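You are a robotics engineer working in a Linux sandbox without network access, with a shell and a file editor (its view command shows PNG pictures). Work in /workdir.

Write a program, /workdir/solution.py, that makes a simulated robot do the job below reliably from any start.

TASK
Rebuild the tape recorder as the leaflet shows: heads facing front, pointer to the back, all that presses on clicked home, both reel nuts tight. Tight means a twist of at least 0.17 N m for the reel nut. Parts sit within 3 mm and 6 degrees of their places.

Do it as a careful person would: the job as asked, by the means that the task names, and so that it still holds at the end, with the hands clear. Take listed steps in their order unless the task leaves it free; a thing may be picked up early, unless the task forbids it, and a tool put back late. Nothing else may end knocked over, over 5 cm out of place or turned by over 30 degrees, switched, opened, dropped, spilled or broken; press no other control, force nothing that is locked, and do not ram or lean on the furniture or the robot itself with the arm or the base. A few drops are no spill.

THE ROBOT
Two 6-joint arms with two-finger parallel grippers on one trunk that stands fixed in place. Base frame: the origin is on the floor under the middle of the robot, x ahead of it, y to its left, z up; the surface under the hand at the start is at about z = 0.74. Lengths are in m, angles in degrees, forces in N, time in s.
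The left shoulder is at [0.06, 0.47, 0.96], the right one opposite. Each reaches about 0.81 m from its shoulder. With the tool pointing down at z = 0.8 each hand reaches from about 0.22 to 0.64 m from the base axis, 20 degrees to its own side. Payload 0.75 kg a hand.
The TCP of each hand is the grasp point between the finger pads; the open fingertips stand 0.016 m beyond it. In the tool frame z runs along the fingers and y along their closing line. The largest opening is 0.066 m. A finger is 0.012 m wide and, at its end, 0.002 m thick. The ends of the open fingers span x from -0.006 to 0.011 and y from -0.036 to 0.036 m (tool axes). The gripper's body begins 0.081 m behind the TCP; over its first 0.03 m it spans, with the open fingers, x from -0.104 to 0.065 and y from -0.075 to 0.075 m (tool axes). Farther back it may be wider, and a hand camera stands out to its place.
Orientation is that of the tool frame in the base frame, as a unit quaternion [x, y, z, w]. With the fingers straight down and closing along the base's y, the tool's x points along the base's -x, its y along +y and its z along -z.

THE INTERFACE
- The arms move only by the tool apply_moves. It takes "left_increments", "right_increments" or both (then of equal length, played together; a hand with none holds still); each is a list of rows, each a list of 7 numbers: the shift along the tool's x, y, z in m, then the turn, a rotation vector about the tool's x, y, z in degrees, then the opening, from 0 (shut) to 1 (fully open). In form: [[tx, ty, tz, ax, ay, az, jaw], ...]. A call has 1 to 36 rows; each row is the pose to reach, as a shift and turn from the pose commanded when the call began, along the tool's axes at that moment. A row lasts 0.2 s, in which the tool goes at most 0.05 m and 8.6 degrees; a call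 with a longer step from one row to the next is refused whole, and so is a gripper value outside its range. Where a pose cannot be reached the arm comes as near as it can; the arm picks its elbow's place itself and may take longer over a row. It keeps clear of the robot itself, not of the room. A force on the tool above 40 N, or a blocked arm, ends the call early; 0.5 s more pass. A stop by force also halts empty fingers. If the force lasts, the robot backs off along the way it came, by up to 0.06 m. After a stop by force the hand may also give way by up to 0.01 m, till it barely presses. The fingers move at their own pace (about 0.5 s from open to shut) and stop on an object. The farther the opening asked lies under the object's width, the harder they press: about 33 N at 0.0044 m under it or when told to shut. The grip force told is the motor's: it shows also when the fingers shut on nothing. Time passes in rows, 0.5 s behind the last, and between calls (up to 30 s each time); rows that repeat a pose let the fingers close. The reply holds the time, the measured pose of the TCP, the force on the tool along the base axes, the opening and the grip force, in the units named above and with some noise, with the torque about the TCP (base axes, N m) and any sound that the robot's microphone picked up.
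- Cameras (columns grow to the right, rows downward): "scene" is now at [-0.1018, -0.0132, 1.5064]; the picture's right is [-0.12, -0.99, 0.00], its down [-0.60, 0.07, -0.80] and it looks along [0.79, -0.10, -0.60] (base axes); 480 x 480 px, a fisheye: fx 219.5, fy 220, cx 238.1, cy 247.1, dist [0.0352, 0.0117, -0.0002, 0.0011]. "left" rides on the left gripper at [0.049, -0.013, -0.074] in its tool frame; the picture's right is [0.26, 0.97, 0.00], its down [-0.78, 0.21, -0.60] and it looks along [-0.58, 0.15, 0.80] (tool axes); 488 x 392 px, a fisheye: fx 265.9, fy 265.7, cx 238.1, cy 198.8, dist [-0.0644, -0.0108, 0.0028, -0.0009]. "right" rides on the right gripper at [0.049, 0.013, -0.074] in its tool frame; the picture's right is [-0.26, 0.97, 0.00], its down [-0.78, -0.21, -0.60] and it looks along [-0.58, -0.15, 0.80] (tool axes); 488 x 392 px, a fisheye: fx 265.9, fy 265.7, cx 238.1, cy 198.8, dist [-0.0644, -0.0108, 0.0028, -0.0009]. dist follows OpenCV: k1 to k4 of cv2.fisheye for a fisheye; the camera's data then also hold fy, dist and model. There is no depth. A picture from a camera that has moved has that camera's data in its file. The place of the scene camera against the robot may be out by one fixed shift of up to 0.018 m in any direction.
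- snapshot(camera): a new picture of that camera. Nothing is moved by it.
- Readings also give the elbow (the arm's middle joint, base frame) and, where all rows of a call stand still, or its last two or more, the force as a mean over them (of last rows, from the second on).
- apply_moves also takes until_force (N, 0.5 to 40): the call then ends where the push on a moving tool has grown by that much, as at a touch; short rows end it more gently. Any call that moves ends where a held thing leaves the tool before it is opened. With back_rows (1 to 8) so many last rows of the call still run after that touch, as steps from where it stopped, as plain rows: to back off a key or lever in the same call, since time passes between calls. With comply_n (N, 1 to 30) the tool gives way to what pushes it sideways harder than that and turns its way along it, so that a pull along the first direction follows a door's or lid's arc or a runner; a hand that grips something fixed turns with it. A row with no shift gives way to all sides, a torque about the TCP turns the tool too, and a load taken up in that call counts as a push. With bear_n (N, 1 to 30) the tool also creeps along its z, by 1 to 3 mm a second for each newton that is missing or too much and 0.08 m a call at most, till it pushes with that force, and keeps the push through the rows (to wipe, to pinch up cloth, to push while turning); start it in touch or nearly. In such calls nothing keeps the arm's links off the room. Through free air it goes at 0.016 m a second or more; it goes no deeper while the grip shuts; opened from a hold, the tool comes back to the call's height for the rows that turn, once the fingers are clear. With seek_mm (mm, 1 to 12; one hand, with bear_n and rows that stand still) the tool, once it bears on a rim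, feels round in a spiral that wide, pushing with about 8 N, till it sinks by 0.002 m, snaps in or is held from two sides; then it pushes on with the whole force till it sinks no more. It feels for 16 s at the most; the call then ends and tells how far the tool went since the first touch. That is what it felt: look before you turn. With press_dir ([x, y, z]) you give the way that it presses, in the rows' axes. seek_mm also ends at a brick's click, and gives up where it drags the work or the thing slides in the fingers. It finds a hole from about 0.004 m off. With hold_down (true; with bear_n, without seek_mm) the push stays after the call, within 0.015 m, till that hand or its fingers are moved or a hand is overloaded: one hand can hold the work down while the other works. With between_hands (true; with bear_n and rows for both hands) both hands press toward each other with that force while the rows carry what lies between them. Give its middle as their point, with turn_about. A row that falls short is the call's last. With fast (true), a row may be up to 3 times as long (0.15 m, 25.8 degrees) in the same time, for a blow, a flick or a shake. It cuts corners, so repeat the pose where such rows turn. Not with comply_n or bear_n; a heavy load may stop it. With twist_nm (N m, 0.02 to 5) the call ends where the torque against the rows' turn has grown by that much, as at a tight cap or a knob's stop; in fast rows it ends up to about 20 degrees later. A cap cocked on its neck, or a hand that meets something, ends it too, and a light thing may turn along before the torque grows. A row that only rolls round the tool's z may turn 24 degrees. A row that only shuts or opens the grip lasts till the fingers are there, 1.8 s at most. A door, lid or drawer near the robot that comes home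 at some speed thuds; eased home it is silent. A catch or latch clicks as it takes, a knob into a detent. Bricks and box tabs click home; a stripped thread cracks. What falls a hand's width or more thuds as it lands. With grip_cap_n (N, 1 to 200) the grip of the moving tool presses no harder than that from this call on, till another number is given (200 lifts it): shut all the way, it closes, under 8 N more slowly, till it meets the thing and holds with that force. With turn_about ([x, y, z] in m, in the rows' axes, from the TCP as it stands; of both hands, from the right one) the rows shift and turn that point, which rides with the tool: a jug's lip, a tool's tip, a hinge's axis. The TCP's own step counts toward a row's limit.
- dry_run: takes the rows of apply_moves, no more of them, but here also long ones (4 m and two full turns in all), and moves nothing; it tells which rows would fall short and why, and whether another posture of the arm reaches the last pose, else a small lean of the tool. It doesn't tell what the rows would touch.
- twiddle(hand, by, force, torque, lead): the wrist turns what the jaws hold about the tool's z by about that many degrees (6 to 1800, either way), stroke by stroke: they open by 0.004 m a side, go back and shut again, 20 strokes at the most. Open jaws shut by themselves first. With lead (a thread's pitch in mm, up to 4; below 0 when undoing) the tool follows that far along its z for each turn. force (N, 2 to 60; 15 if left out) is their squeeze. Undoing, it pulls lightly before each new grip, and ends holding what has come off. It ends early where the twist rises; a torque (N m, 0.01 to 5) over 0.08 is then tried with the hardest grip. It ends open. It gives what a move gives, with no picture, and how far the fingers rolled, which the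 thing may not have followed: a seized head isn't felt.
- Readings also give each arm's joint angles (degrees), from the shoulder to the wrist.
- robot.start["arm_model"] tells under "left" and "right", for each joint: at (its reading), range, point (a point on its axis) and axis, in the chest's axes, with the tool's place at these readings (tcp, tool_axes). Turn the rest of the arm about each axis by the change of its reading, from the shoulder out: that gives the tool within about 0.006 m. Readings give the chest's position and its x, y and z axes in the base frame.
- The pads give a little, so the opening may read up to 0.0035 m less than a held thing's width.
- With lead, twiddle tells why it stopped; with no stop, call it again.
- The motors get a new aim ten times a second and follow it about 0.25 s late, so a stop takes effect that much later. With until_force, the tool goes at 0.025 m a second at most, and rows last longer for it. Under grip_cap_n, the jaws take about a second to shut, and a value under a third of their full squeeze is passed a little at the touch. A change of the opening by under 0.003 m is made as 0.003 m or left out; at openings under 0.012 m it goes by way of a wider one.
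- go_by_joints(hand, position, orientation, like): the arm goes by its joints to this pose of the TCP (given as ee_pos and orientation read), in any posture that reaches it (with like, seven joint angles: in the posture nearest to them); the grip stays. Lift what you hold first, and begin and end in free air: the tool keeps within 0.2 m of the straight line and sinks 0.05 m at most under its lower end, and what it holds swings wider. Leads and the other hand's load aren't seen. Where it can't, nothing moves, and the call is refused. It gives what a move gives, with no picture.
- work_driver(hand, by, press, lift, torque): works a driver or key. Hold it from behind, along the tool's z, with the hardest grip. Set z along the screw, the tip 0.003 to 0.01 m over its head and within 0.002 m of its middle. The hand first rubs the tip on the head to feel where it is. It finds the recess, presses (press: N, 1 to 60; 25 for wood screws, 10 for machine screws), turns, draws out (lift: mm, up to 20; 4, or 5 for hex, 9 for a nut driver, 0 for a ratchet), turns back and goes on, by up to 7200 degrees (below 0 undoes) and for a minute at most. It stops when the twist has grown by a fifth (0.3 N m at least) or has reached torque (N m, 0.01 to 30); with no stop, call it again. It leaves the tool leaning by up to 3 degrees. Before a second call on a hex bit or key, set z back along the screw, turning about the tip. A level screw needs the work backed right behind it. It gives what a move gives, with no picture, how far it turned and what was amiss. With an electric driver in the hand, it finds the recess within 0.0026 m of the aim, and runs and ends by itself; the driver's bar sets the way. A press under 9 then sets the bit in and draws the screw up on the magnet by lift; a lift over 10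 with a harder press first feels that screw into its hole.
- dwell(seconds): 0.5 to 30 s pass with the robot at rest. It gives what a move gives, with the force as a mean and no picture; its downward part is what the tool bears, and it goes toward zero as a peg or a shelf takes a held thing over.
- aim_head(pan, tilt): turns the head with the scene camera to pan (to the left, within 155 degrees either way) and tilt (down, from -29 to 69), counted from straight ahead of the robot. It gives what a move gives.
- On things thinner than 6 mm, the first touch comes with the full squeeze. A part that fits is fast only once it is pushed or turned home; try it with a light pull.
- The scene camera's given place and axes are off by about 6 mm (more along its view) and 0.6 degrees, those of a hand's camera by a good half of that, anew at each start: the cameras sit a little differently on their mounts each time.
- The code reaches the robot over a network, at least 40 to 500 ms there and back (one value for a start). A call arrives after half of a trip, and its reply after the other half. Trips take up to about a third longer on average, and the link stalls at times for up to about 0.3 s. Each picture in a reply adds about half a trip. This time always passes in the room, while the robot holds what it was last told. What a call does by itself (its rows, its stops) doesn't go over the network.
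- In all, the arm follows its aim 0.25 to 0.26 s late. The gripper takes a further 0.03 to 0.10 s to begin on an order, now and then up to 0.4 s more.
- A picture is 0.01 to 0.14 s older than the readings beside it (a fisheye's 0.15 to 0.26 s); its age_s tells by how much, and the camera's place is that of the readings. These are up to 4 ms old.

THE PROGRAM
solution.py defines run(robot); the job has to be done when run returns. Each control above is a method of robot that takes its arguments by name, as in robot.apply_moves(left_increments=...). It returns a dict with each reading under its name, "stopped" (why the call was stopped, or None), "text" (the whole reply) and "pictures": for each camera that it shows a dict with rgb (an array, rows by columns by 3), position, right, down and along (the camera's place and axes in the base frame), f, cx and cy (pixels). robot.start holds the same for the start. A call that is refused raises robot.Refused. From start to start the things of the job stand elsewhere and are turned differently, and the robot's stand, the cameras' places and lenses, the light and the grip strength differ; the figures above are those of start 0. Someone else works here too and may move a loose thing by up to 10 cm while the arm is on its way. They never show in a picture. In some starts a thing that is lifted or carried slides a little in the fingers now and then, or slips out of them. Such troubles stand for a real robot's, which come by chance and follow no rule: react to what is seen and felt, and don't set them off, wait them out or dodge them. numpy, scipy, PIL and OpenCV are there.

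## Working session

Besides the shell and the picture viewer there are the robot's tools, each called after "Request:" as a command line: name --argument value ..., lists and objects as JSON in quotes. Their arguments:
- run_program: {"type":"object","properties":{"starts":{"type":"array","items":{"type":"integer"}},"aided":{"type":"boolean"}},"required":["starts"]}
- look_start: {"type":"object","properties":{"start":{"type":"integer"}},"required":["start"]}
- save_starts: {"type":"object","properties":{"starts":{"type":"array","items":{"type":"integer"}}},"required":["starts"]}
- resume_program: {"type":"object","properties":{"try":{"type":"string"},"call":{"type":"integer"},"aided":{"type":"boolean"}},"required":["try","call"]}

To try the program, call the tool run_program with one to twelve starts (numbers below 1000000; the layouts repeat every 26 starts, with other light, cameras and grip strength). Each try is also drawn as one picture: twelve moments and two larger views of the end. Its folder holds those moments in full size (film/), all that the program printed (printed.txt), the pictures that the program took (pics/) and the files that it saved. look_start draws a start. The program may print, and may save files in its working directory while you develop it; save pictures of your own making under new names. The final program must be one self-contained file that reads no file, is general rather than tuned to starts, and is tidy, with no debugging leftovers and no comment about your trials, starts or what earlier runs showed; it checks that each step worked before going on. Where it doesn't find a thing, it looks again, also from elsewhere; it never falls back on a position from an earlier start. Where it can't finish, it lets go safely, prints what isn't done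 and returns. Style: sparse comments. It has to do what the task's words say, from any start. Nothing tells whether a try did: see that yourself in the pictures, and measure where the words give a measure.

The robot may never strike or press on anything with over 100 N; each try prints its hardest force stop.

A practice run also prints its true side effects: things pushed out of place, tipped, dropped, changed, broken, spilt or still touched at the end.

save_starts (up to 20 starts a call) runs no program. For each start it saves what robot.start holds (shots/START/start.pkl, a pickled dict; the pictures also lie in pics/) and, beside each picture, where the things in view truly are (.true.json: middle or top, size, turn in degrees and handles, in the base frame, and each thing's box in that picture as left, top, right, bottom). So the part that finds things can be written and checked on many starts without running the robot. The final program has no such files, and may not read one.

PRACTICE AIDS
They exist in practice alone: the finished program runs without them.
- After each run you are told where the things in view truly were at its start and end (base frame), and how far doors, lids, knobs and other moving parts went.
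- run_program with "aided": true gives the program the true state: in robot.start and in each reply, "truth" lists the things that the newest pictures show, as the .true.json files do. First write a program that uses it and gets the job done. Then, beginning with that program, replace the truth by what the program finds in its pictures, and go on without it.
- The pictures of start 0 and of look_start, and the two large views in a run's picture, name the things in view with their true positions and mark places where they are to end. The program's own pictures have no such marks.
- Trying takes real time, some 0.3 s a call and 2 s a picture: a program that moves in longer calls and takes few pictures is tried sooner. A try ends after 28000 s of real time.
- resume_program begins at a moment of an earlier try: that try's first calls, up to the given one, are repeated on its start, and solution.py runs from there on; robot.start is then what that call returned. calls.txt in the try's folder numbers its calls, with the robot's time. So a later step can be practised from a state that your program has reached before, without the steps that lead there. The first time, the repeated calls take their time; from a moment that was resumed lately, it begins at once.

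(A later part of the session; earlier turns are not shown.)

```bash
cd /workdir; wc -l src/*.py exp/*.py; cat build.sh
```

```text
   248 src/arm.py
   207 src/cell.py
   474 src/detect.py
    69 src/dev.py
     7 src/devtools.py
    56 src/devwork.py
    64 src/geom.py
   223 src/grips.py
    85 src/locate.py
   132 src/models.py
   119 src/plan.py
   231 src/solids.py
   528 src/work.py
    29 exp/base.py
    22 exp/base2.py
   131 exp/common.py
    34 exp/e1.py
    31 exp/e2.py
    56 exp/e3.py
    34 exp/e4.py
    71 exp/e5.py
    68 exp/e6.py
    17 exp/e7.py
    65 exp/e8.py
    79 exp/e9.py
    27 exp/flip.py
    17 exp/full.py
    26 exp/rake.py
    16 exp/t1.py
  3166 total
#!/bin/bash
# usage: build.sh file...   (core modules are put first, the dev wrapper last)
cd /workdir
cat src/geom.py src/solids.py src/models.py src/arm.py src/locate.py src/plan.py src/detect.py src/grips.py src/cell.py src/work.py src/devtools.py src/devwork.py "$@" src/dev.py > solution.py
python -c "import ast;ast.parse(open('/workdir/solution.py').read())"
```

```bash
cd /workdir; cat exp/flip.py; cat exp/full.py
```

```text
T_LIMIT = 900


def run(robot):
    global CELL
    CELL = cell = Fitter(robot)
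    cell.survey()
    cell.loose.remove(max((p for p in cell.loose if p.kind == 'platform'), key=lambda p: p.middle[0]))
    cell.wanted.remove('platform')
    for move in range(8):
        try:
            part = cell.choose('platform')
            if part.T[2, 2] < -0.9: break
            spots = free_spots('platform', cell.relief(part), cell.between)
            seats = [resting('platform', about_y(np.pi), 0, p, Z) for p in spots]
            arm, grasp, release, width, final, slack = plan_move(cell.arms, part, seats, cell.relief(), cell.between, cell.whim(0))
            frame = release @ inv(grasp) @ part.T
            cell.pick(part, arm, grasp, width, slack)
            cell.set_down(frame)
        except Trouble as e:
            print('Trying again', e); cell.recover()
    print('===== FLIPPED'); DEV.keep(cell)
    cell.fit(*[s for s in STEPS if s[0] == 'platform'][0])
    cell.clear_off()
    print('END', 't', cell.arms[0].reply['t'])


def run(robot):
    global CELL
    CELL = cell = Fitter(robot)
    cell.survey()
    print('loose', len(cell.loose))
    cell.fetch()
    for step in STEPS:
        try:
            cell.do_step(*step)
        except Lost as e:
            print('LOST', e); print('LOST', e, file=_sys.__stdout__)
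            cell.recover()
    cell.clear_off()
    DEV.keep(cell)
    print('END', cell.wanted, 't', cell.arms[0].reply['t'])
```

```bash
cd /workdir; cat src/cell.py; cat src/dev.py src/devtools.py src/devwork.py
```

```text
# ---------------------------------------------------------------- looking and moving about

HAND_POINTS = np.vstack([both_sides(TIP_POINTS, JAW), both_sides(SHANK_POINTS, JAW), BODY_POINTS])
FACINGS = np.array([facing(h * DEG, a * DEG) for h in range(-180, 180, 15) for a in (-45, -35, -25, -12, 0, 12, 25, 35, 45)])
TOUR = [np.array([x, y * side, 0]) * MM for side in (1, -1) for x, y in (
    (-170, 0), (-180, 150), (-180, 290), (-170, 420), (-40, 400), (110, 380), (130, 230), (165, 70), (-20, 230))]
NOOKS = [np.array(p) * MM for p in ((-50, 70, DECK), (-50, -70, DECK), (50, 70, DECK), (50, -70, DECK),
                                    (160, 110, 0), (160, -110, 0), (0, 500, 0), (0, -500, 0))]
TRUNK = [box(-200, 185, -700, 700, 700, 850, BLACK)]
HOLDERS = [np.array([*p, 16]) * MM for p in STANDS + SLOTS]


def touching(point, tips):
    """Tool poses of all facings that have the tool's points `tips` at a point."""
    tools = np.tile(np.eye(4), (len(FACINGS), 1, 1))
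    tools[:, :3, :3] = FACINGS
    tools[:, :3, 3] = point - (FACINGS @ np.asarray(tips)[..., None])[..., 0]
    return tools


def raised(tools, height):
    return tools + pose(Z * height) - np.eye(4)


class Cell:
    """The two arms and what is known about the bench."""

    def __init__(self, robot):
        bench = find_bench(View(robot.start['pictures']['scene']))
        self.arms, self.between = [Arm(robot, name, bench) for name in ('left', 'right')], -bench[1, 3]
        self.backdrop = [([box(195, 400, -220, 220, TABLE, 320, WHITE, trust=0)], np.eye(4))]
        self.loose, self.fitted = [], []
        self.wanted = [kind for kind, seats, _, _ in STEPS for _ in seats]
        self.last_seen, self.letdowns, self.blind_spots = {}, [], []
        for arm in self.arms:
            view = View(robot.start['pictures'][arm.name])
            arm.find_mount(view)
            locate(arm, arm.placed(view))

    def fixtures(self, but=None):
        return self.backdrop + [(BULKS[part.kind], part.T) for part in self.fitted if part is not but]

    def things(self, but=None):
        return self.fixtures(but) + [(SHAPES[part.kind], part.T) for part in self.loose if part is not but]

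    def relief(self, but=None):
        return Relief([(BENCH, np.eye(4)), (TRUNK, self.arms[0].base)] + self.things(but))

    def move(self, arm, goal, hold=None):
        relief = self.relief(hold and hold.part)
        outline, step, jaw = (np.vstack([HAND_POINTS, hold.outline]), 0.025, 0.0) if hold else (HAND_POINTS, 0.035, 1.0)
        for _ in range(2):
            if arm.follow(route(arm, goal, relief, outline, step), jaw):
                tell(arm, 'travel miss %s' % (gap(goal, arm.tool) / U6))  #D
                return
            tell(arm, 'TRAVEL CUT %s' % (gap(goal, arm.tool) / U6))  #D
            if arm.reply['stopped']:
                raise Trouble('the %s hand was stopped on its way' % arm.name)
        if arm.miss(goal) > 0.012:
            raise Trouble('the %s hand does not get to its goal' % arm.name)

    def park(self, arm):
        if not arm.parked:
            self.move(arm, arm.base @ pose([0.33, arm.side * 0.45, 0.98], facing(0)))
            arm.parked = True

    def travel(self, arm, goal, hold=None):
        for other in self.arms:
            if other is not arm:
                self.park(other)
        arm.parked = False
        self.move(arm, goal, hold)

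    def look(self, arm, hold=None):
        """A picture from the hand's camera, located on the bench."""
        view = arm.picture()
        bare = list(view.riders)
        if hold:
            view.riders.append((BULKS[hold.part.kind], inv(hold.grip @ arm.mount)))
        before = view.T  #D
        landmarks = [(LANDMARKS[part.kind], part.T) for part in self.fitted if part.kind in LANDMARKS]
        view.support = locate(arm, view, landmarks, self.things(hold and hold.part))
        view.riders = bare
        noted_view(self, arm, view, before, hold)  #D
        return view

    def look_at(self, p, distance, taken=(), axis=None):
        """A view of a point that differs from those taken, along the axis if one is given; None if there is none."""
        relief, options = self.relief(), []
        for arm in self.arms:
            gaze = unit(PAD + X * 0.008 - arm.mount[:3, 3])
            tools, rays = touching(p, arm.mount[:3, 3] + gaze * distance), FACINGS @ gaze
            cost = posture_cost(arm, tools) + room_cost(relief, raised(tools, -0.01), JAW) + 0.5 * arm.parked
            cost += (np.arccos(-rays[:, 2]) / (20 * DEG) - 1.1) ** 2 if axis is None else (np.abs(rays @ axis) / 0.12 - 6) ** 2
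            cost += 0.3 * np.nan_to_num(np.abs(arm.joints(tools) - arm.q)).max(1)
            cost += 0.5 * unit(rays * [1, 1, 0]) @ unit(p * [1, 0.6, 0])
            cost += 10 * (cast(p + Z * 0.02, -rays, [(BENCH, np.eye(4))] + self.backdrop)[3] >= 0)
            for view in taken:
                cost += 3 * np.exp(-((rays - unit(p - view.T[:3, 3])) ** 2).sum(1) / 0.2)
            for eye in self.blind_spots[-6:]:
                cost += 2 * np.exp(-((p - rays * distance - eye) ** 2).sum(1) / 0.04 ** 2)
            options.append((cost.min(), arm, tools[cost.argmin()]))
        cost, arm, tool = min(options, key=lambda o: o[0])
        if not np.isfinite(cost):
            return None
        try:
            self.travel(arm, tool)
        except Trouble as trouble:
            print('Looking from elsewhere: %s.' % trouble)
        view = self.look(arm)
        if view.support:
            return view
        self.blind_spots.append(view.T[:3, 3])
        return None

    def views(self, points, distance, taken=(), axis=None):
        views = []
        for p in points:
            near = [v for v in [*taken, *views] if angle(p - v.T[:3, 3], v.T[:3, 2]) < 25 * DEG]
            views += filter(None, [self.look_at(p, distance, near, axis)])
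        return views

    def strikes(self, p):
        """How often taking a part from this place has failed."""
        return sum(np.linalg.norm(p - q) < 0.015 for q in self.letdowns)

    def take_stock(self, views, hints=(), reach=np.inf):
        """Bring the list of loose parts up to date with these views, within reach of the first hint."""
        sights = [Sight(view, self.fixtures()) for view in views]

        def gone(part):
            p = part.middle
            near = [s for s in best_sights(sights, p) if s.shows(p, RADII[part.kind]) > 0.8 and s.pixel(p) < 1.1]
            return near and max(s.worth(part.kind, part.T) for s in near) < 0.15 * part.evidence

        def admits(p):
            near = np.isinf(reach) or np.linalg.norm(p - hints[0]) < reach
            return near and self.strikes(p) < 3 and not any(within(part, p, 0.014) for part in self.fitted)

        kept = [part for part in self.loose if not gone(part)]
        self.last_seen.update({part.kind: part.middle for part in self.loose if part not in kept})
        found = find_parts(sights, self.wanted, kept, hints, admits)
        tell_stock(self, kept, found)  #D
        self.loose = sort_out(kept + found, self.wanted)

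    def survey(self):
        views = [view for view in [self.look_at(p, 0.24) for p in TOUR] if view]
        if not views:
            raise Lost('the bench is not in sight')
        self.backdrop = [(LEAFLET, find_leaflet(views))]
        self.take_stock(views, HOLDERS)

    def inspect(self, part):
        """Find a part anew in close views; in more of them if it could be taken for something else."""
        p, views, here, end_on = part.middle, [], [part], False
        self.last_seen[part.kind] = p
        for _ in range(3):
            views += self.views([p] * 2, 0.165, views, part.T[:3, 2] if end_on else None)
            if views:
                self.loose = [other for other in self.loose if other not in here]
                self.take_stock(views, [p], 0.13)
                here = [other for other in self.loose if np.linalg.norm(other.middle - p) < 0.015]
            if not here or end_on:
                break
            # Only a look at its ends tells which way a cap lies.
            part = here[0]
            end_on = part.kind == 'cap' and abs(part.T[2, 2]) < 0.5
            if not end_on and (part.lead > CLEAR_LEAD or len(views) > 2):
                break
        self.letdowns += [] if here else [p]
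        for other in here:
            other.inspected = True

    def has(self, kind):
        return any(part.kind == kind for part in self.loose)

    def search(self, kind):
        """Look for a missing kind, first where it was last seen."""
        last = self.last_seen.get(kind, NOOKS[4])
        points = [last] * 2 + sorted(TOUR + NOOKS, key=lambda p: np.linalg.norm(p - last))
        taken = []
        for i in range(0, 2 * len(points), 2):
            if i == len(points):
                self.letdowns.clear()
            taken += self.views((2 * points)[i:i + 2], 0.22, taken)
            self.take_stock(taken[-3:], HOLDERS * (kind in HEADS + REELS))
            if self.has(kind):
                return
        raise Lost('the %s is nowhere to be seen' % kind)

    def choose(self, kind):
        """A loose part of this kind whose place is well known."""
        for _ in range(14):
            self.loose = [part for part in self.loose if self.strikes(part.middle) < 3]
            if not self.has(kind):
                self.search(kind)
            part = min((p for p in self.loose if p.kind == kind), key=lambda p: (self.strikes(p.middle), not p.inspected, p.tilt))
            if part.inspected:
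                return part
            self.inspect(part)
        raise Lost('the %s cannot be made out' % kind)


class Lost(Exception):
    """The job cannot go on."""


# ---- development logging wrapper ----
import pickle as _pickle, time as _time, traceback as _tb, sys as _sys


class _TimeUp(Exception): pass


class _Logged:
    def __init__(self, robot):
        self._r = robot
        self.start = robot.start
        self.Refused = robot.Refused
        self._f = open('log.pkl', 'wb')
        self.n = 0
        self.truth = robot.start.get('truth')
        self.note('start', {}, robot.start)

    def note(self, name, kw, res):
        _pickle.dump((self.n, name, kw, res), self._f)
        self._f.flush()

    def keep(self, cell):
        st = {k: v for k, v in vars(cell).items() if k not in ('arms', 'loose', 'fitted', 'backdrop', 'hold')}
        st['arms'] = [{k: v for k, v in vars(a).items() if k != 'robot'} for a in cell.arms]
        st['parts'] = [[vars(p) for p in l] for l in (cell.loose, cell.fitted)]
        st['leaflet'] = cell.backdrop[0][1]
        _pickle.dump(st, open('keep_%d.pkl' % self.n, 'wb'))

    def back(self, path):
        st = _pickle.load(open(path, 'rb'))
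        def make(cls, d):
            o = cls.__new__(cls); vars(o).update(d); return o
        arms = [make(Arm, dict(d, robot=self)) for d in st.pop('arms')]
        loose, fitted = [[make(Part, d) for d in l] for l in st.pop('parts')]
        return make(Fitter, dict(st, arms=arms, loose=loose, fitted=fitted, hold=None, backdrop=[(LEAFLET, st['leaflet'])]))

    def __getattr__(self, name):
        def call(**kw):
            try:
                res = getattr(self._r, name)(**kw)
            except self.Refused as e:
                self.note('refused ' + name, kw, str(e))
                raise
            self.n += 1
            if isinstance(res, dict) and res.get('truth'): self.truth = res['truth']
            self.note(name, kw, res)
            if res.get('t', 0) > globals().get('T_LIMIT', 3000): raise _TimeUp()
            return res
        return call


_run = run


def run(robot):
    global DEV
    DEV = _Logged(robot)
    out, _sys.stdout = _sys.stdout, open('out.txt', 'w', buffering=1)
    t0, c0 = _time.time(), _time.process_time()
    try:
        _run(DEV)
    except Exception:
        _tb.print_exc(file=_sys.stdout)
        print(_tb.format_exc()[-600:], file=out)
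    _sys.stdout = out
    import resource
    print('real %.0f cpu %.0f calls %d rss %d' % (_time.time() - t0, _time.process_time() - c0, DEV.n, resource.getrusage(resource.RUSAGE_SELF).ru_maxrss / 1024))

np.set_printoptions(precision=1, suppress=True, linewidth=220)
U6 = np.repeat([MM, DEG], 3)

def describe(T):
    z = T[:3, 2]
    return '%s hd %d lean %+d' % ((apply(T, PAD) / MM).round().astype(int), np.arctan2(-T[0, 1], T[1, 1]) / DEG, np.arccos(np.clip(-z[2], -1, 1)) / DEG * (1 if T[2, 0] < 0 else -1))

NAMES = {'black head': 'erase', 'red head': 'record', 'blue head': 'play', 'cover': 'cover', 'pinch roller': 'pinch', 'guide roller': 'guide',
         'cap': 'cap', 'knob': 'knob', 'platform': 'platform', 'red reel': 'red tape', 'silver reel': 'silver', 'nut': 'nut'}

def start_number():
    import os
    return int(os.getcwd().split('start')[-1])

def mode():
    return start_number() // 26

def true_origin():
    import os, pickle
    if not hasattr(true_origin, 'O'):
        b = -CELL.arms[0].base[:3, :3].T @ CELL.arms[0].base[:3, 3]
        b = inv(CELL.arms[0].stand(CELL.arms[0].errors))[:3, 3] / 2 + inv(CELL.arms[1].stand(CELL.arms[1].errors))[:3, 3] / 2
        return np.array([0.4765 if b[0] < .5 else 0.5265, round(b[1] / .025) * .025, 0.7513])

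def tell(arm, label=''):
    r = arm.reply
    tail = r['text'].split('head pan, tilt')[1].split('\n', 1)[1:]
    tail = ' '.join(tail).replace('\n', ' / ')
    print(DEV.n, 't%.0f' % r['t'], arm.name[0], label, 'F', arm.force.round(), 'open %.1f' % (arm.opening / MM), tail and '| ' + tail)

def tell_part(label, kind, T):
    P = POINTS[kind]
    c = apply(T, (P.min(0) + P.max(0)) / 2)
    line = '      %s %s at %s yaw %.0f tilt %.0f' % (label, kind, c / MM, np.arctan2(T[1, 0], T[0, 0]) / DEG, angle(T[:3, 2], Z) / DEG)
    things = [t for t in DEV.truth or [] if NAMES[kind] in t['name']]
    if things:
        t = min(things, key=lambda t: np.linalg.norm(np.array(t['centre']) - true_origin() - c))
        line += ' TRUE off %s yaw %.0f tilt %.0f' % ((np.array(t['centre']) - true_origin() - c) / MM, wrap((t['yaw'] + 90) * DEG) / DEG, t['tilt'])
    print(line)

def tell_refit(hold, fits):
    R = hold.arm.tool[:3, :3]
    def local(T):
        M = pose(MIDDLES[hold.part.kind]); d = gap(hold.T @ M, T @ M); return np.r_[d[:3] @ R, d[3:] @ R] / U6
    print('      refit', ' / '.join('%.2f %s' % (s, local(T)) for s, T in fits))

def tell_stock(cell, kept, found):
    for p in cell.loose:
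        if p not in kept: print('      gone', p.kind, p.middle / MM)
    for p in found: tell_part('found %.0f lead %.0f' % (p.evidence, p.lead), p.kind, p.T)

def noted_view(cell, arm, view, before, hold):
    print(DEV.n, 'look', arm.name[0], 'sup %.2f' % view.support, 'corr', gap(before, view.T) / U6)
    DEV.note('view', {'label': hold.part.kind if hold else ''}, dict(T=view.T, tool=arm.tool, mount=arm.mount, q=arm.q, opening=arm.opening, support=view.support,
             held=hold and (hold.part.kind, hold.T), parts=[(p.kind, p.T) for p in cell.loose + cell.fitted], leaflet=cell.backdrop[0][1]))


def after_mount(cell, arm, part):
    if DEV.truth and part.kind in HEADS + ('knob',):
        arm = [a for a in cell.arms if not a.parked][0]
        cell.look(arm); tell_part('after', part.kind, part.T)
    tell(arm, 'MOUNTED %s clicked %s' % (part.kind, arm.clicked))
```

```bash
cd /workdir; cat src/work.py
```

```text
# ---------------------------------------------------------------- picking and fitting

SEEN = 0.42
SUNK, SHORT = 3.4 * MM, 6 * MM


def spin_play(kind):
    """How far a part may be turned from where it is thought to be; no play where a turn cannot be seen."""
    return 0.02 if kind in ROUND and kind != 'knob' else 3


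class Hold:
    """A part in a hand; `grip` is the tool's pose in the part's frame."""

    def __init__(self, arm, part, grip):
        self.arm, self.part, self.grip = arm, part, grip

    @property
    def T(self):
        return self.arm.tool @ inv(self.grip)

    @property
    def outline(self):
        return outline_of(self.part.kind, self.grip)

    def tool(self, frame, height=0.0, offset=(0, 0)):
        """The tool pose that has the part over a frame."""
        return shifted(frame, [*offset, height]) @ self.grip

    def offset(self, frame):
        return self.T[:3, 3] - frame[:3, 3]

    def refit(self, view, others):
        """See how the part sits in the fingers; it may have slid."""
        play = np.linalg.inv(spring((1.5, 0.2, 1.5), (0.5, 1.2, 0.7), self.arm.tool[:3, :3]))
        axis, lever = self.arm.tool[:3, 1], apply(self.T, MIDDLES[self.part.kind]) - apply(self.arm.tool, PAD)
        swing = np.r_[np.cross(axis, lever), axis] * np.linalg.norm(lever) / 0.012 * DEG
        play += np.outer(swing, swing)
        if self.part.kind == 'knob':
            play[3:, 3:] += np.outer(self.T[:3, 2], self.T[:3, 2]) * (2.5 * DEG) ** 2
        T, share = track(view, self.part.kind, self.T, np.linalg.inv(play), others)
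        tell_refit(self, [(share, T)])  #D
        if share > SEEN:
            self.grip = inv(T) @ self.arm.tool


class Feel:
    """Where a part will drop onto its post, judged by where it has landed: lower on the chamfer round its hole."""

    places = np.stack(np.meshgrid(*[np.linspace(-4, 4, 33)] * 2), -1).reshape(-1, 2) * MM
    chamfers, levels = np.array([0.8, 1.4, 2.0, 2.7, 3.4])[:, None] * MM, np.linspace(-6, 6, 41) * MM

    def __init__(self):
        self.landings, self.weights = np.zeros((0, 3)), np.zeros(0)

    def add(self, landing):
        self.landings, self.weights = np.vstack([self.landings, landing]), np.r_[self.weights, 1]

    def age(self, shift):
        """A new picture has moved the map; what was felt before it counts less."""
        self.landings, self.weights = self.landings + shift, self.weights * 0.6

    def judge(self):
        """The best place to try next, and the level of the post's top."""
        def prior(d, spread):
            return -3 * np.log1p((d / spread) ** 2 / 4)
        odds = prior(np.linalg.norm(self.places, axis=1), 1.0 * MM) + prior(self.levels, 1.2 * MM)[:, None, None] + 0 * self.chamfers
        for landing, weight in zip(self.landings, self.weights):
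            r = np.linalg.norm(self.places - landing[:2], axis=1)
            miss = landing[2] - self.levels[:, None, None] + 0.9 * np.maximum(self.chamfers - r, 0)
            odds += weight * np.log((np.exp(-0.5 * (miss / (0.35 * MM)) ** 2) + 0.03) * (1 - 0.9 * np.exp(-0.5 * (r / (0.5 * MM)) ** 2)))
        belief = np.exp(odds - odds.max())
        chance = ndimage.gaussian_filter(belief.sum((0, 1)).reshape(33, 33), 2.5, mode='constant')
        return self.places[chance.argmax()], np.average(self.levels, weights=belief.sum((1, 2)))


class Fitter(Cell):
    """Takes the parts to their seats."""

    def __init__(self, robot):
        super().__init__(robot)
        self.hold, self.dice = None, np.random.default_rng(0)

    def whim(self, troubles):
        """Random costs, so that a plan that has failed is not simply made again."""
        return lambda shape: self.dice.random(shape) * 0.4 * troubles

    def surroundings(self, part):
        return [(BENCH, np.eye(4))] + self.things(part)

    def check_hold(self):
        """Look at the part in the fingers; gives how far that has moved the hand's known place."""
        hold, before = self.hold, self.hold.arm.tool
        hold.refit(self.look(hold.arm, hold), self.surroundings(hold.part))
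        return apply(hold.arm.tool, PAD) - apply(before, PAD)

    def reach_round(self, arm, grasp, opening):
        """Lower the fingers round a part."""
        above = shifted(grasp, Z * 0.018)
        arm.go(above, jaw=min(opening / JAW, 1), rest=2)
        arm.settle(above, 0.0012, 2)
        arm.go(grasp, 0.008, free=False)
        if arm.miss(grasp) < 0.006:
            arm.settle(grasp, 0.0015, 2, free=False)
            arm.settle(grasp, 0.0025, 2, free=False)

    def take(self, arm, grasp, width, kind):
        tell(arm, 'at the grasp %s' % (gap(grasp, arm.tool)[:3] / MM))  #D
        if arm.miss(grasp) > 0.0045:
            raise Trouble('the fingers did not get round the %s' % kind)
        arm.grip(0)
        if not -0.005 < arm.opening - width < 0.003:
            tell(arm, 'shut')  #D
            raise Trouble('the fingers did not get hold of the %s' % kind)

    def pick(self, part, arm, grasp, width, slack):
        grip, part.inspected = inv(part.T) @ grasp, False
        self.travel(arm, shifted(grasp, Z * 0.035))
        play, spin = 0.02 if part.level else 1.0, spin_play(part.kind) if abs(part.T[2, 2]) > 0.9 else 3
        T, share = track(self.look(arm), part.kind, part.T, spring((1.5, 1.5, 0.2 + 0.3 * play), (play, play, spin)), self.surroundings(part))
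        tell_part('sighted %.2f %s' % (share, gap(part.T, T) / U6), part.kind, T)  #D
        # A shiny part shows few edges; one that has been found here again is taken to be there.
        if share < (SEEN - 0.12 if self.strikes(part.middle) else SEEN):
            raise Trouble('the %s is not where it was' % part.kind)
        part.put(T)
        grasp = T @ grip
        self.reach_round(arm, grasp, width + slack)
        self.take(arm, grasp, width, part.kind)
        arm.width = arm.opening
        d = gap(pose(PAD), inv(grasp) @ arm.tool @ pose(PAD)) * [1, 0, 1, 0, 1, 0]
        self.hold = Hold(arm, part, grip @ nudged(pose(PAD), d) @ pose(-PAD))
        arm.go(shifted(arm.tool, Z * 0.016), 0.006, free=False, rest=0)
        self.rise(arm, 0.016)
        self.check_hold()

    def rise(self, arm, height, **options):
        path = arm.line(shifted(arm.tool, Z * height), 0.01)
        path = path[path[:, 2] > JOINT_LOW[2] - 2 * DEG]
        if len(path):
            arm.follow(path, **options)

    def withdraw(self, arm):
        """Open the fingers a little and draw them straight up."""
        arm.follow([arm.q], free=False)
        if arm.jaw == 0:
            arm.grip(arm.opening + DROP_GAP)
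        arm.go(shifted(arm.tool, Z * 0.02), 0.007, free=False, rest=0)
        self.rise(arm, 0.015)

    def let_go(self):
        hold, self.hold = self.hold, None
        hold.part.put(hold.T)
        hold.arm.width = 0.0
        self.withdraw(hold.arm)

    def set_down(self, frame):
        hold, arm = self.hold, self.hold.arm
        self.travel(arm, hold.tool(frame, 0.02), hold)
        self.check_hold()
        arm.settle(hold.tool(frame, 0.007), 0.0015, 3)
        for depth in (0.001, 0.003):
            if hold.offset(frame)[2] > 0.001:
                arm.go(hold.tool(frame, -depth), 0.004, free=False, rest=2)
        tell(arm, 'set down %s' % (hold.offset(frame) / MM))  #D
        if np.linalg.norm(hold.offset(frame)) > 0.007:
            raise Trouble('the %s does not come down on the bench' % hold.part.kind)
        self.let_go()

    def dip(self, top, aim, level):
        """Lower the held part onto the top of its post at one place; gives where it lands."""
        hold, arm = self.hold, self.hold.arm
        high, low = max(level, 0) + 0.003, min(level, 0) - 0.0055
        way = [(high, hold.offset(top)[:2]), (high, aim)] + [(z, aim) for z in high + (low - high) * np.array([0.06, 0.24, 0.47, 0.7, 1])]
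        arm.follow(arm.through([hold.tool(top, z, p) for z, p in way]), free=False)
        tell(arm, 'peck %s aim %s level %.1f landed %s' % (hold.part.kind, aim / MM, level / MM, hold.offset(top) / MM))  #D
        return hold.offset(top)

    def peck(self, top, feel, wobble):
        """Dip the part here and there, turned a little this way and that, until it sinks onto its post."""
        hold, lag = self.hold, np.zeros(2)
        for _ in range(9):
            (aim, level), turned = feel.judge(), top @ pose(R=about_z(self.dice.normal() * wobble))
            landed = self.dip(turned, aim - lag, level)
            if -SUNK < landed[2] - level < -0.0014:
                hold.arm.go(hold.tool(turned, level - 0.008, landed[:2]), 0.003, push=-Z * 4, free=False)
                landed = hold.offset(top)
                tell(hold.arm, '  deeper %s' % (landed / MM))  #D
            if landed[2] < level - SUNK:
                return True
            feel.add(landed)
            lag += 0.3 * (landed[:2] - aim)
        return False

    def push(self, arm, goal, forces):
        """Push down ever harder until something clicks or the hand slides off."""
        for force in forces:
            astray = np.linalg.norm(gap(goal, arm.tool)[:2]) > 0.004
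            if arm.clicked or astray or not arm.go(goal, push=-Z * force, free=False, rest=2):
                break
            tell(arm, 'push %d %s' % (force, gap(goal, arm.tool)[:3] / MM))  #D

    def sink(self, frame, entry, clicks, feel):
        """Take a part that has found its post down to its seat; tells whether it is far enough on to be let go."""
        hold, arm = self.hold, self.hold.arm
        axis, level = hold.offset(frame)[:2], feel.judge()[1]
        arm.go(hold.tool(frame, min(level, 0) - 0.001, axis), 0.005, free=False)
        tell(arm, 'down %s' % (hold.offset(frame) / MM))  #D
        keyed_out = hold.part.kind == 'knob' and hold.offset(frame)[2] - level > 0.0035
        if clicks and not keyed_out:
            self.push(arm, hold.tool(frame, min(level, 0) - 0.002, axis), (8, 13, 18))
        for _ in range(6 * (entry > 0.02)):
            height = hold.offset(frame)[2]
            if not 0.0025 < height - level < entry - 0.006:
                break
            aside = axis + self.dice.normal(size=2) * 0.0008
            way = [(height + 0.002, axis), (height + 0.002, aside)] + [(z, aside) for z in np.linspace(height, max(height - 0.008, -0.003), 3)]
            arm.follow(arm.through([hold.tool(frame, z, p) for z, p in way]), free=False)
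            tell(arm, 'wiggle %s' % (hold.offset(frame) / MM))  #D
        if arm.clicked:
            return True
        if clicks:
            feel.age(self.check_hold())
            level = feel.judge()[1]
        feel.add(hold.offset(frame) - Z * entry)
        if hold.offset(frame)[2] - level > min(entry - SUNK, max(0.003, entry - 0.01)):
            return False
        if entry < SHORT:
            self.check_hold()
            tell(arm, 'seen %s' % (hold.offset(frame) / MM))  #D
        return entry > SHORT or np.linalg.norm(hold.offset(frame)[:2]) < 0.0026

    def engage(self, frame, entry, clicks):
        """Bring the held part from above its post down onto it."""
        hold, arm, feel, top = self.hold, self.hold.arm, Feel(), shifted(frame, Z * entry)
        for attempt in range(4):
            feel.age(self.check_hold())
            tell_part('over', hold.part.kind, hold.T)  #D
            arm.settle(hold.tool(top, 0.004), 0.001, 3)
            sunk = False
            if entry < SHORT:
                # So short a drop can only be told from the level of the top, felt beside the hole.
                landed = self.dip(top, 0.004 * arm.tool[:2, 1], 0.0)
                sunk = landed[2] < -SUNK
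                if not sunk:
                    feel.add(landed)
            if (sunk or self.peck(top, feel, attempt * 0.0005 / RADII[hold.part.kind])) and self.sink(frame, entry, clicks, feel):
                return
            arm.go(hold.tool(top, 0.008, hold.offset(top)[:2]), 0.005, free=False)
            if hold.offset(top)[2] < -0.002:
                tell(arm, 'CAUGHT %s' % (hold.offset(top) / MM))  #D
                return
            arm.settle(hold.tool(top, 0.012), 0.001, 3)
        raise Trouble('the %s does not go onto its post' % hold.part.kind)

    def start_thread(self, frame):
        """Give the nut a first turn, so that it stays on when the fingers open."""
        hold, arm = self.hold, self.hold.arm
        tools = np.array([hold.tool(frame @ pose(R=about_z(-a * DEG)), -0.001, hold.offset(frame)[:2]) for a in range(6, 31, 6)])
        tools = tools[:np.cumprod(arm.reaches(tools, 2 * DEG)).sum()]
        if len(tools):
            arm.follow(arm.through(tools), free=False, push=-Z * 2)
        tell(arm, 'started %d %s' % (len(tools), hold.offset(frame) / MM))  #D

    def thumb(self, part, forces, opening=0.0):
        """Press a part down with the fingertips; gives the arm that did it."""
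        top = apply(part.T, MIDDLES[part.kind] * [1, 1, 2])
        tips = [4.3 * MM, 0, 0.016] - np.outer(np.sign(FACINGS[:, 2, 0].round(2)) * 4.9 * MM, X)
        tools, relief = touching(top, tips), self.relief()
        lean = (np.arccos(-tools[:, 2, 2].clip(-1, 1)) / (35 * DEG)) ** 2
        cost = np.array([posture_cost(arm, tools) + room_cost(relief, raised(tools, 0.001), opening) + lean + 0.5 * arm.parked
                         + 0.3 * np.nan_to_num(np.abs(arm.joints(tools) - arm.q)).max(1) for arm in self.arms])
        if not np.isfinite(cost.min()):
            raise Trouble('no hand can press on the %s' % part.kind)
        a, k = np.unravel_index(cost.argmin(), cost.shape)
        arm, tool = self.arms[a], tools[k]
        self.travel(arm, shifted(tool, Z * 0.025))
        self.look(arm)
        arm.clicked = False
        arm.go(shifted(tool, Z * 0.02), jaw=opening / JAW, rest=3)
        arm.settle(shifted(tool, Z * 0.005), 0.001, 3)
        self.push(arm, tool, forces)
        arm.follow([arm.q], free=False)
        self.rise(arm, 0.03, free=False)
        return arm

    def height_on(self, arm, part, frame, entry):
        """How high above its seat a part is seen on its post."""
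        arm.grip(JAW)
        view, taken = self.look(arm), []
        for _ in range(4):
            if view:
                play = spring((1.2, 1.2, 1.2), (0.6, 0.6, spin_play(part.kind)))
                fits = [track(view, part.kind, shifted(frame, Z * h), play, self.surroundings(part)) for h in np.arange(0, entry - 0.002, 0.006)]
                shares = [share - 0.02 * bool(i) - (np.linalg.norm(gap(frame, T)[:2]) > 0.003) for i, (T, share) in enumerate(fits)]
                tell_part('on post %s %s' % (np.array(shares) * 100, gap(frame, fits[np.argmax(shares)][0]) / U6), part.kind, fits[np.argmax(shares)][0])  #D
                if max(shares) > SEEN:
                    return gap(frame, fits[np.argmax(shares)][0])[2]
                taken.append(view)
            view = self.look_at(frame[:3, 3], 0.165, taken)
        raise Trouble('the %s is not on its post' % part.kind)

    def mount(self, frame, entry, clicks):
        """Put the held part on its seat and make sure that it is home."""
        hold, arm, part = self.hold, self.hold.arm, self.hold.part
        self.travel(arm, hold.tool(frame, entry + 0.012), hold)
        arm.clicked = False
        try:
            self.engage(frame, entry, clicks)
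            if part.kind == 'nut':
                self.start_thread(frame)
        except Slip as slip:
            print('Looking where it went: %s.' % slip)
        self.let_go()
        for presses in range(3):
            if clicks and arm.clicked:
                if part.kind in HEADS and not presses:
                    # A head may click while it still leans.
                    part.put(frame)
                    with suppress(Trouble):
                        self.thumb(part, (6, 17))
                break
            height = self.height_on(arm, part, frame, entry)
            part.put(shifted(frame, Z * height))
            if height < 0.003 and (presses == 2 or not clicks):
                break
            if presses == 2:
                part.inspected = True
                raise Trouble('the %s does not go home' % part.kind)
            arm = self.thumb(part, (6, 14, 20, 25)) if clicks else self.thumb(part, (6,), min(RADII[part.kind], 0.024))
        part.put(frame)
        after_mount(self, arm, part)  #D

    def put_aside(self):
        """Leave the held part on a free spot, the way up that it is held or was found."""
        hold = self.hold
        kind, relief = hold.part.kind, self.relief(hold.part)
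        ways = [(S @ T)[:3, :3] for T in (hold.T, hold.part.T) for S in spins(24)]
        spots = [p for p in free_spots(kind, relief, self.between) if p[2] < 0.001]
        frames = [resting(kind, R, p[2] / MM, p, Z) for p in spots for R in ways]
        frames = np.array([frame for frame in frames if has_room(kind, frame, relief)]).reshape(-1, 4, 4)
        cost = handling(hold.arm, raised(frames, 0.002), hold.grip[None], np.array([hold.arm.opening]), relief, DROP_GAP)[:, 0]
        if not np.isfinite(cost).any():
            raise Trouble('there is no place for the %s' % kind)
        self.set_down(frames[(cost - frames[:, 2, 2] + self.whim(2)(cost.shape)).argmin()])

    def recover(self):
        """Get the hands empty and off the work."""
        for _ in range(3):
            if self.hold and self.hold.arm.width:
                with suppress(Trouble):
                    self.put_aside()
        if self.hold:
            hold, self.hold = self.hold, None
            relief = self.relief(hold.part)
            if hold.arm.width:
                with suppress(Trouble):
                    hold.arm.go(shifted(hold.arm.tool, -Z * relief.room(hold.arm.tool, hold.outline, 0)), 0.005, free=False)
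            hold.arm.width = 0.0
            hold.part.put(pose([*hold.T[:2, 3], relief.height(hold.T[:3, 3], 0)]))
        relief = self.relief()
        for arm in self.arms:
            if arm.jaw == 0 or relief.room(arm.tool, HAND_POINTS, 1) < 0.01:
                with suppress(Trouble):
                    self.withdraw(arm)

    def fit(self, kind, seats, entry, clicks):
        """Bring one part of this kind to one of the seats; gives the part."""
        troubles = 0
        for move in range(16):
            place, whim = None, self.whim(max(troubles, move - 3))
            try:
                part = self.choose(kind)
                place = part.middle
                arm, grasp, release, width, final, slack = plan_move(self.arms, part, seats, self.relief(), self.between, whim)
                frame = release @ inv(grasp) @ part.T
                self.pick(part, arm, grasp, width, slack)
                place = None
                if final:
                    self.mount(frame, entry * MM, clicks)
                    self.loose.remove(part)
                    self.fitted.append(part)
                    return part
                self.set_down(frame)
            except Trouble as trouble:
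                print('Trying again: %s.' % trouble)
                troubles += 1
                self.letdowns += [] if place is None else [place]
                self.recover()
        raise Lost('the %s could not be fitted' % kind)

    def rake(self, part, goal):
        """Draw a part along the back of the deck with the cover that is in the hand."""
        hold, arm = self.hold, self.hold.arm
        cost, frames = best_raking(arm, hold.grip, part, goal, self.relief(part))
        print('   rake cost %.1f goal %.0f' % (cost, goal / MM), frames is not None and (describe(frames[0] @ hold.grip), describe(frames[-1] @ hold.grip)))  #D
        if not np.isfinite(cost):
            raise Trouble('the cover does not reach behind the deck')
        self.travel(arm, hold.tool(frames[0], 0.025), hold)
        self.check_hold()
        arm.settle(hold.tool(frames[0], 0.012), 0.0015, 3)
        arm.go(hold.tool(frames[0], 0.002), 0.005)
        self.loose.remove(part)
        self.last_seen[part.kind] = part.middle
        for leg in np.array_split(frames[1:], int(abs(frames[-1, 1, 3] - frames[0, 1, 3]) / 0.07) + 1):
            self.check_hold()
            tell_part('raking', 'cover', hold.T); tell_part('  target', part.kind, part.T)  #D
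            arm.follow(arm.through([hold.tool(frame) for frame in leg]))
            tell(arm, 'leg miss %s' % (gap(leg[-1], hold.T) / U6))  #D
        arm.go(shifted(arm.tool, Z * 0.03 - Y * arm.side * 0.006), 0.008)
        self.put_aside()
        line = np.linspace([0.16, goal, 0], part.middle, 3)
        self.take_stock(self.views(line, 0.2), line[:1])

    def bring_rake(self, part, whim):
        """Rake a part out, or first lay the cover where a suitable hand can take it by one end."""
        cover, relief = self.choose('cover'), self.relief(part)
        frames = np.concatenate([cover.T @ spins(2), layovers('cover', free_spots('cover', relief, self.between), relief)[0]])
        goals = [rake_goal(self.arms, part, arm.side, relief) for arm in self.arms]
        cost = np.array([handling(arm, frames, RAKE_GRIPS, np.full(len(RAKE_GRIPS), RAKE_WIDTH), relief, PICK_GAP) + after
                         + [best_raking(arm, grip, part, goal, relief)[0] for grip in RAKE_GRIPS]
                         for arm, (goal, after) in zip(self.arms, goals)]) + whim((2, 1, len(RAKE_GRIPS)))
        cost[:, 2:] += 2 * REGRIP_COST
        print('   rake goals', goals, 'cost here', cost[:, :2].min(1).ravel(), 'elsewhere', cost[:, 2:].min(1).ravel())  #D
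        if not np.isfinite(cost).any():
            raise Trouble('the %s cannot be raked out' % part.kind)
        a, k, g = np.unravel_index(cost.argmin(), cost.shape)
        if k < 2:
            cover.put(frames[k])
            self.pick(cover, self.arms[a], frames[k] @ RAKE_GRIPS[g], RAKE_WIDTH, PICK_GAP)
            return self.rake(part, goals[a][0])
        seats = frames[cost.min((0, 2)) < cost.min() + 0.7]
        arm, grasp, release, width, _, slack = plan_move(self.arms, cover, seats, self.relief(), self.between, whim)
        frame = release @ inv(grasp) @ cover.T
        self.pick(cover, arm, grasp, width, slack)
        self.set_down(frame)

    def fetch(self):
        """Get out what lies behind the deck beyond the reach of the fingers, while the cover is still loose."""
        troubles = 0
        for _ in range(16):
            parts = [part for part in self.loose if part.kind != 'cover' and stranded(self.arms, part, self.relief(part))]
            if not parts or troubles > 5:
                return
            part = max(parts, key=lambda p: abs(p.middle[1]))
            print('===== fetch', part.kind, part.middle / MM, part.inspected); DEV.keep(self)  #D
            try:
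                if part.inspected:
                    self.bring_rake(part, self.whim(troubles))
                else:
                    self.inspect(part)
            except Trouble as trouble:
                print('Trying again: %s.' % trouble)
                troubles += 1
                self.recover()

    def nut_height(self, arm, nut):
        """The height at which a nut is seen, or else believed to be."""
        T, share = track(self.look(arm), 'nut', nut.T, spring((0.7, 0.7, 1.0), (0.5, 0.5, 0.02)), self.surroundings(nut))
        tell_part('nut seen %.2f dz %.1f' % (share, (T[2, 3] - nut.T[2, 3]) / MM), 'nut', T)  #D
        return (T if share > SEEN else nut.T)[2, 3]

    def screw(self, nut, bottom, troubles):
        """Turn a nut down its thread, stroke by stroke, until it has resisted three times running."""
        arm, grip, span = best_stroke(self.arms, nut.T, self.relief(), self.whim(troubles))
        width = HOLDS['nut'][0][2] * MM

        def tool(turned=0.0, height=0.0):
            return shifted(nut.T, Z * height) @ pose(R=about_z(-turned)) @ grip

        def swing(goal, height=0.0, **options):
            now = -gap(tool(), arm.tool)[5]
            angles = np.linspace(now, goal, int(abs(goal - now) / (7.5 * DEG)) + 2)[1:]
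            return arm.follow(arm.through([tool(a, height) for a in angles]), **options)

        self.travel(arm, tool(0, 0.03))
        self.look(arm)
        self.reach_round(arm, tool(), width + 0.009)
        stops, total = 0, 0.0
        for stroke in range(1, int(22 * np.pi / span)):
            arm.settle(tool(), 0.002, 2)
            arm.settle(tool(), 0.003, 3)
            self.take(arm, tool(), width, 'nut')
            down = nut.T[2, 3] < bottom + 0.002
            if down and (stops > 2 or total > 17 * np.pi):
                swing(min(span, 35 * DEG), free=False)
                tell(arm, 'FIRM %s torque %s' % (gap(tool(), arm.tool) / U6, arm.torque * 100))  #D
                return self.withdraw(arm)
            if stops > 3:
                raise Trouble('the nut binds on its thread')
            swing(span, -0.0005, free=False, twist_nm=0.2)
            stops, turned = (stops + 1) * bool(arm.reply['stopped']), -gap(tool(), arm.tool)[5]
            tell(arm, 'stroke %d turned %.0f off %s torque %s' % (stroke, turned / DEG, gap(tool(turned), arm.tool) / U6, arm.torque * 100))  #D
            total += turned
            arm.grip(width + 0.009)
            swing(0.0)
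            height = nut.T[2, 3] - PITCH * turned / (2 * np.pi)
            if stops or stroke % 6 == 0:
                height += 0.5 * (self.nut_height(arm, nut) - height)
            nut.T[2, 3] = np.clip(height, bottom, bottom + THREAD)
        raise Trouble('the nut does not get tight')

    def tighten(self, nut):
        bottom = nut.T[2, 3] - THREAD
        for troubles in range(5):
            try:
                return self.screw(nut, bottom, troubles)
            except Trouble as trouble:
                print('Trying again: %s.' % trouble)
                self.recover()
        raise Lost('a nut could not be tightened')

    def do_step(self, kind, seats, entry, clicks):
        while seats:
            print('=====', kind); DEV.keep(self)  #D
            part = self.fit(kind, seats, entry, clicks)
            seats = [seat for seat in seats if np.linalg.norm(seat[:2, 3] - part.T[:2, 3]) > 0.01]
            if kind == 'nut':
                self.tighten(part)
            self.wanted.remove(kind)

    def clear_off(self):
        if self.hold:
            self.recover()
        for arm in 2 * self.arms:
            with suppress(Trouble):
                self.park(arm)
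```

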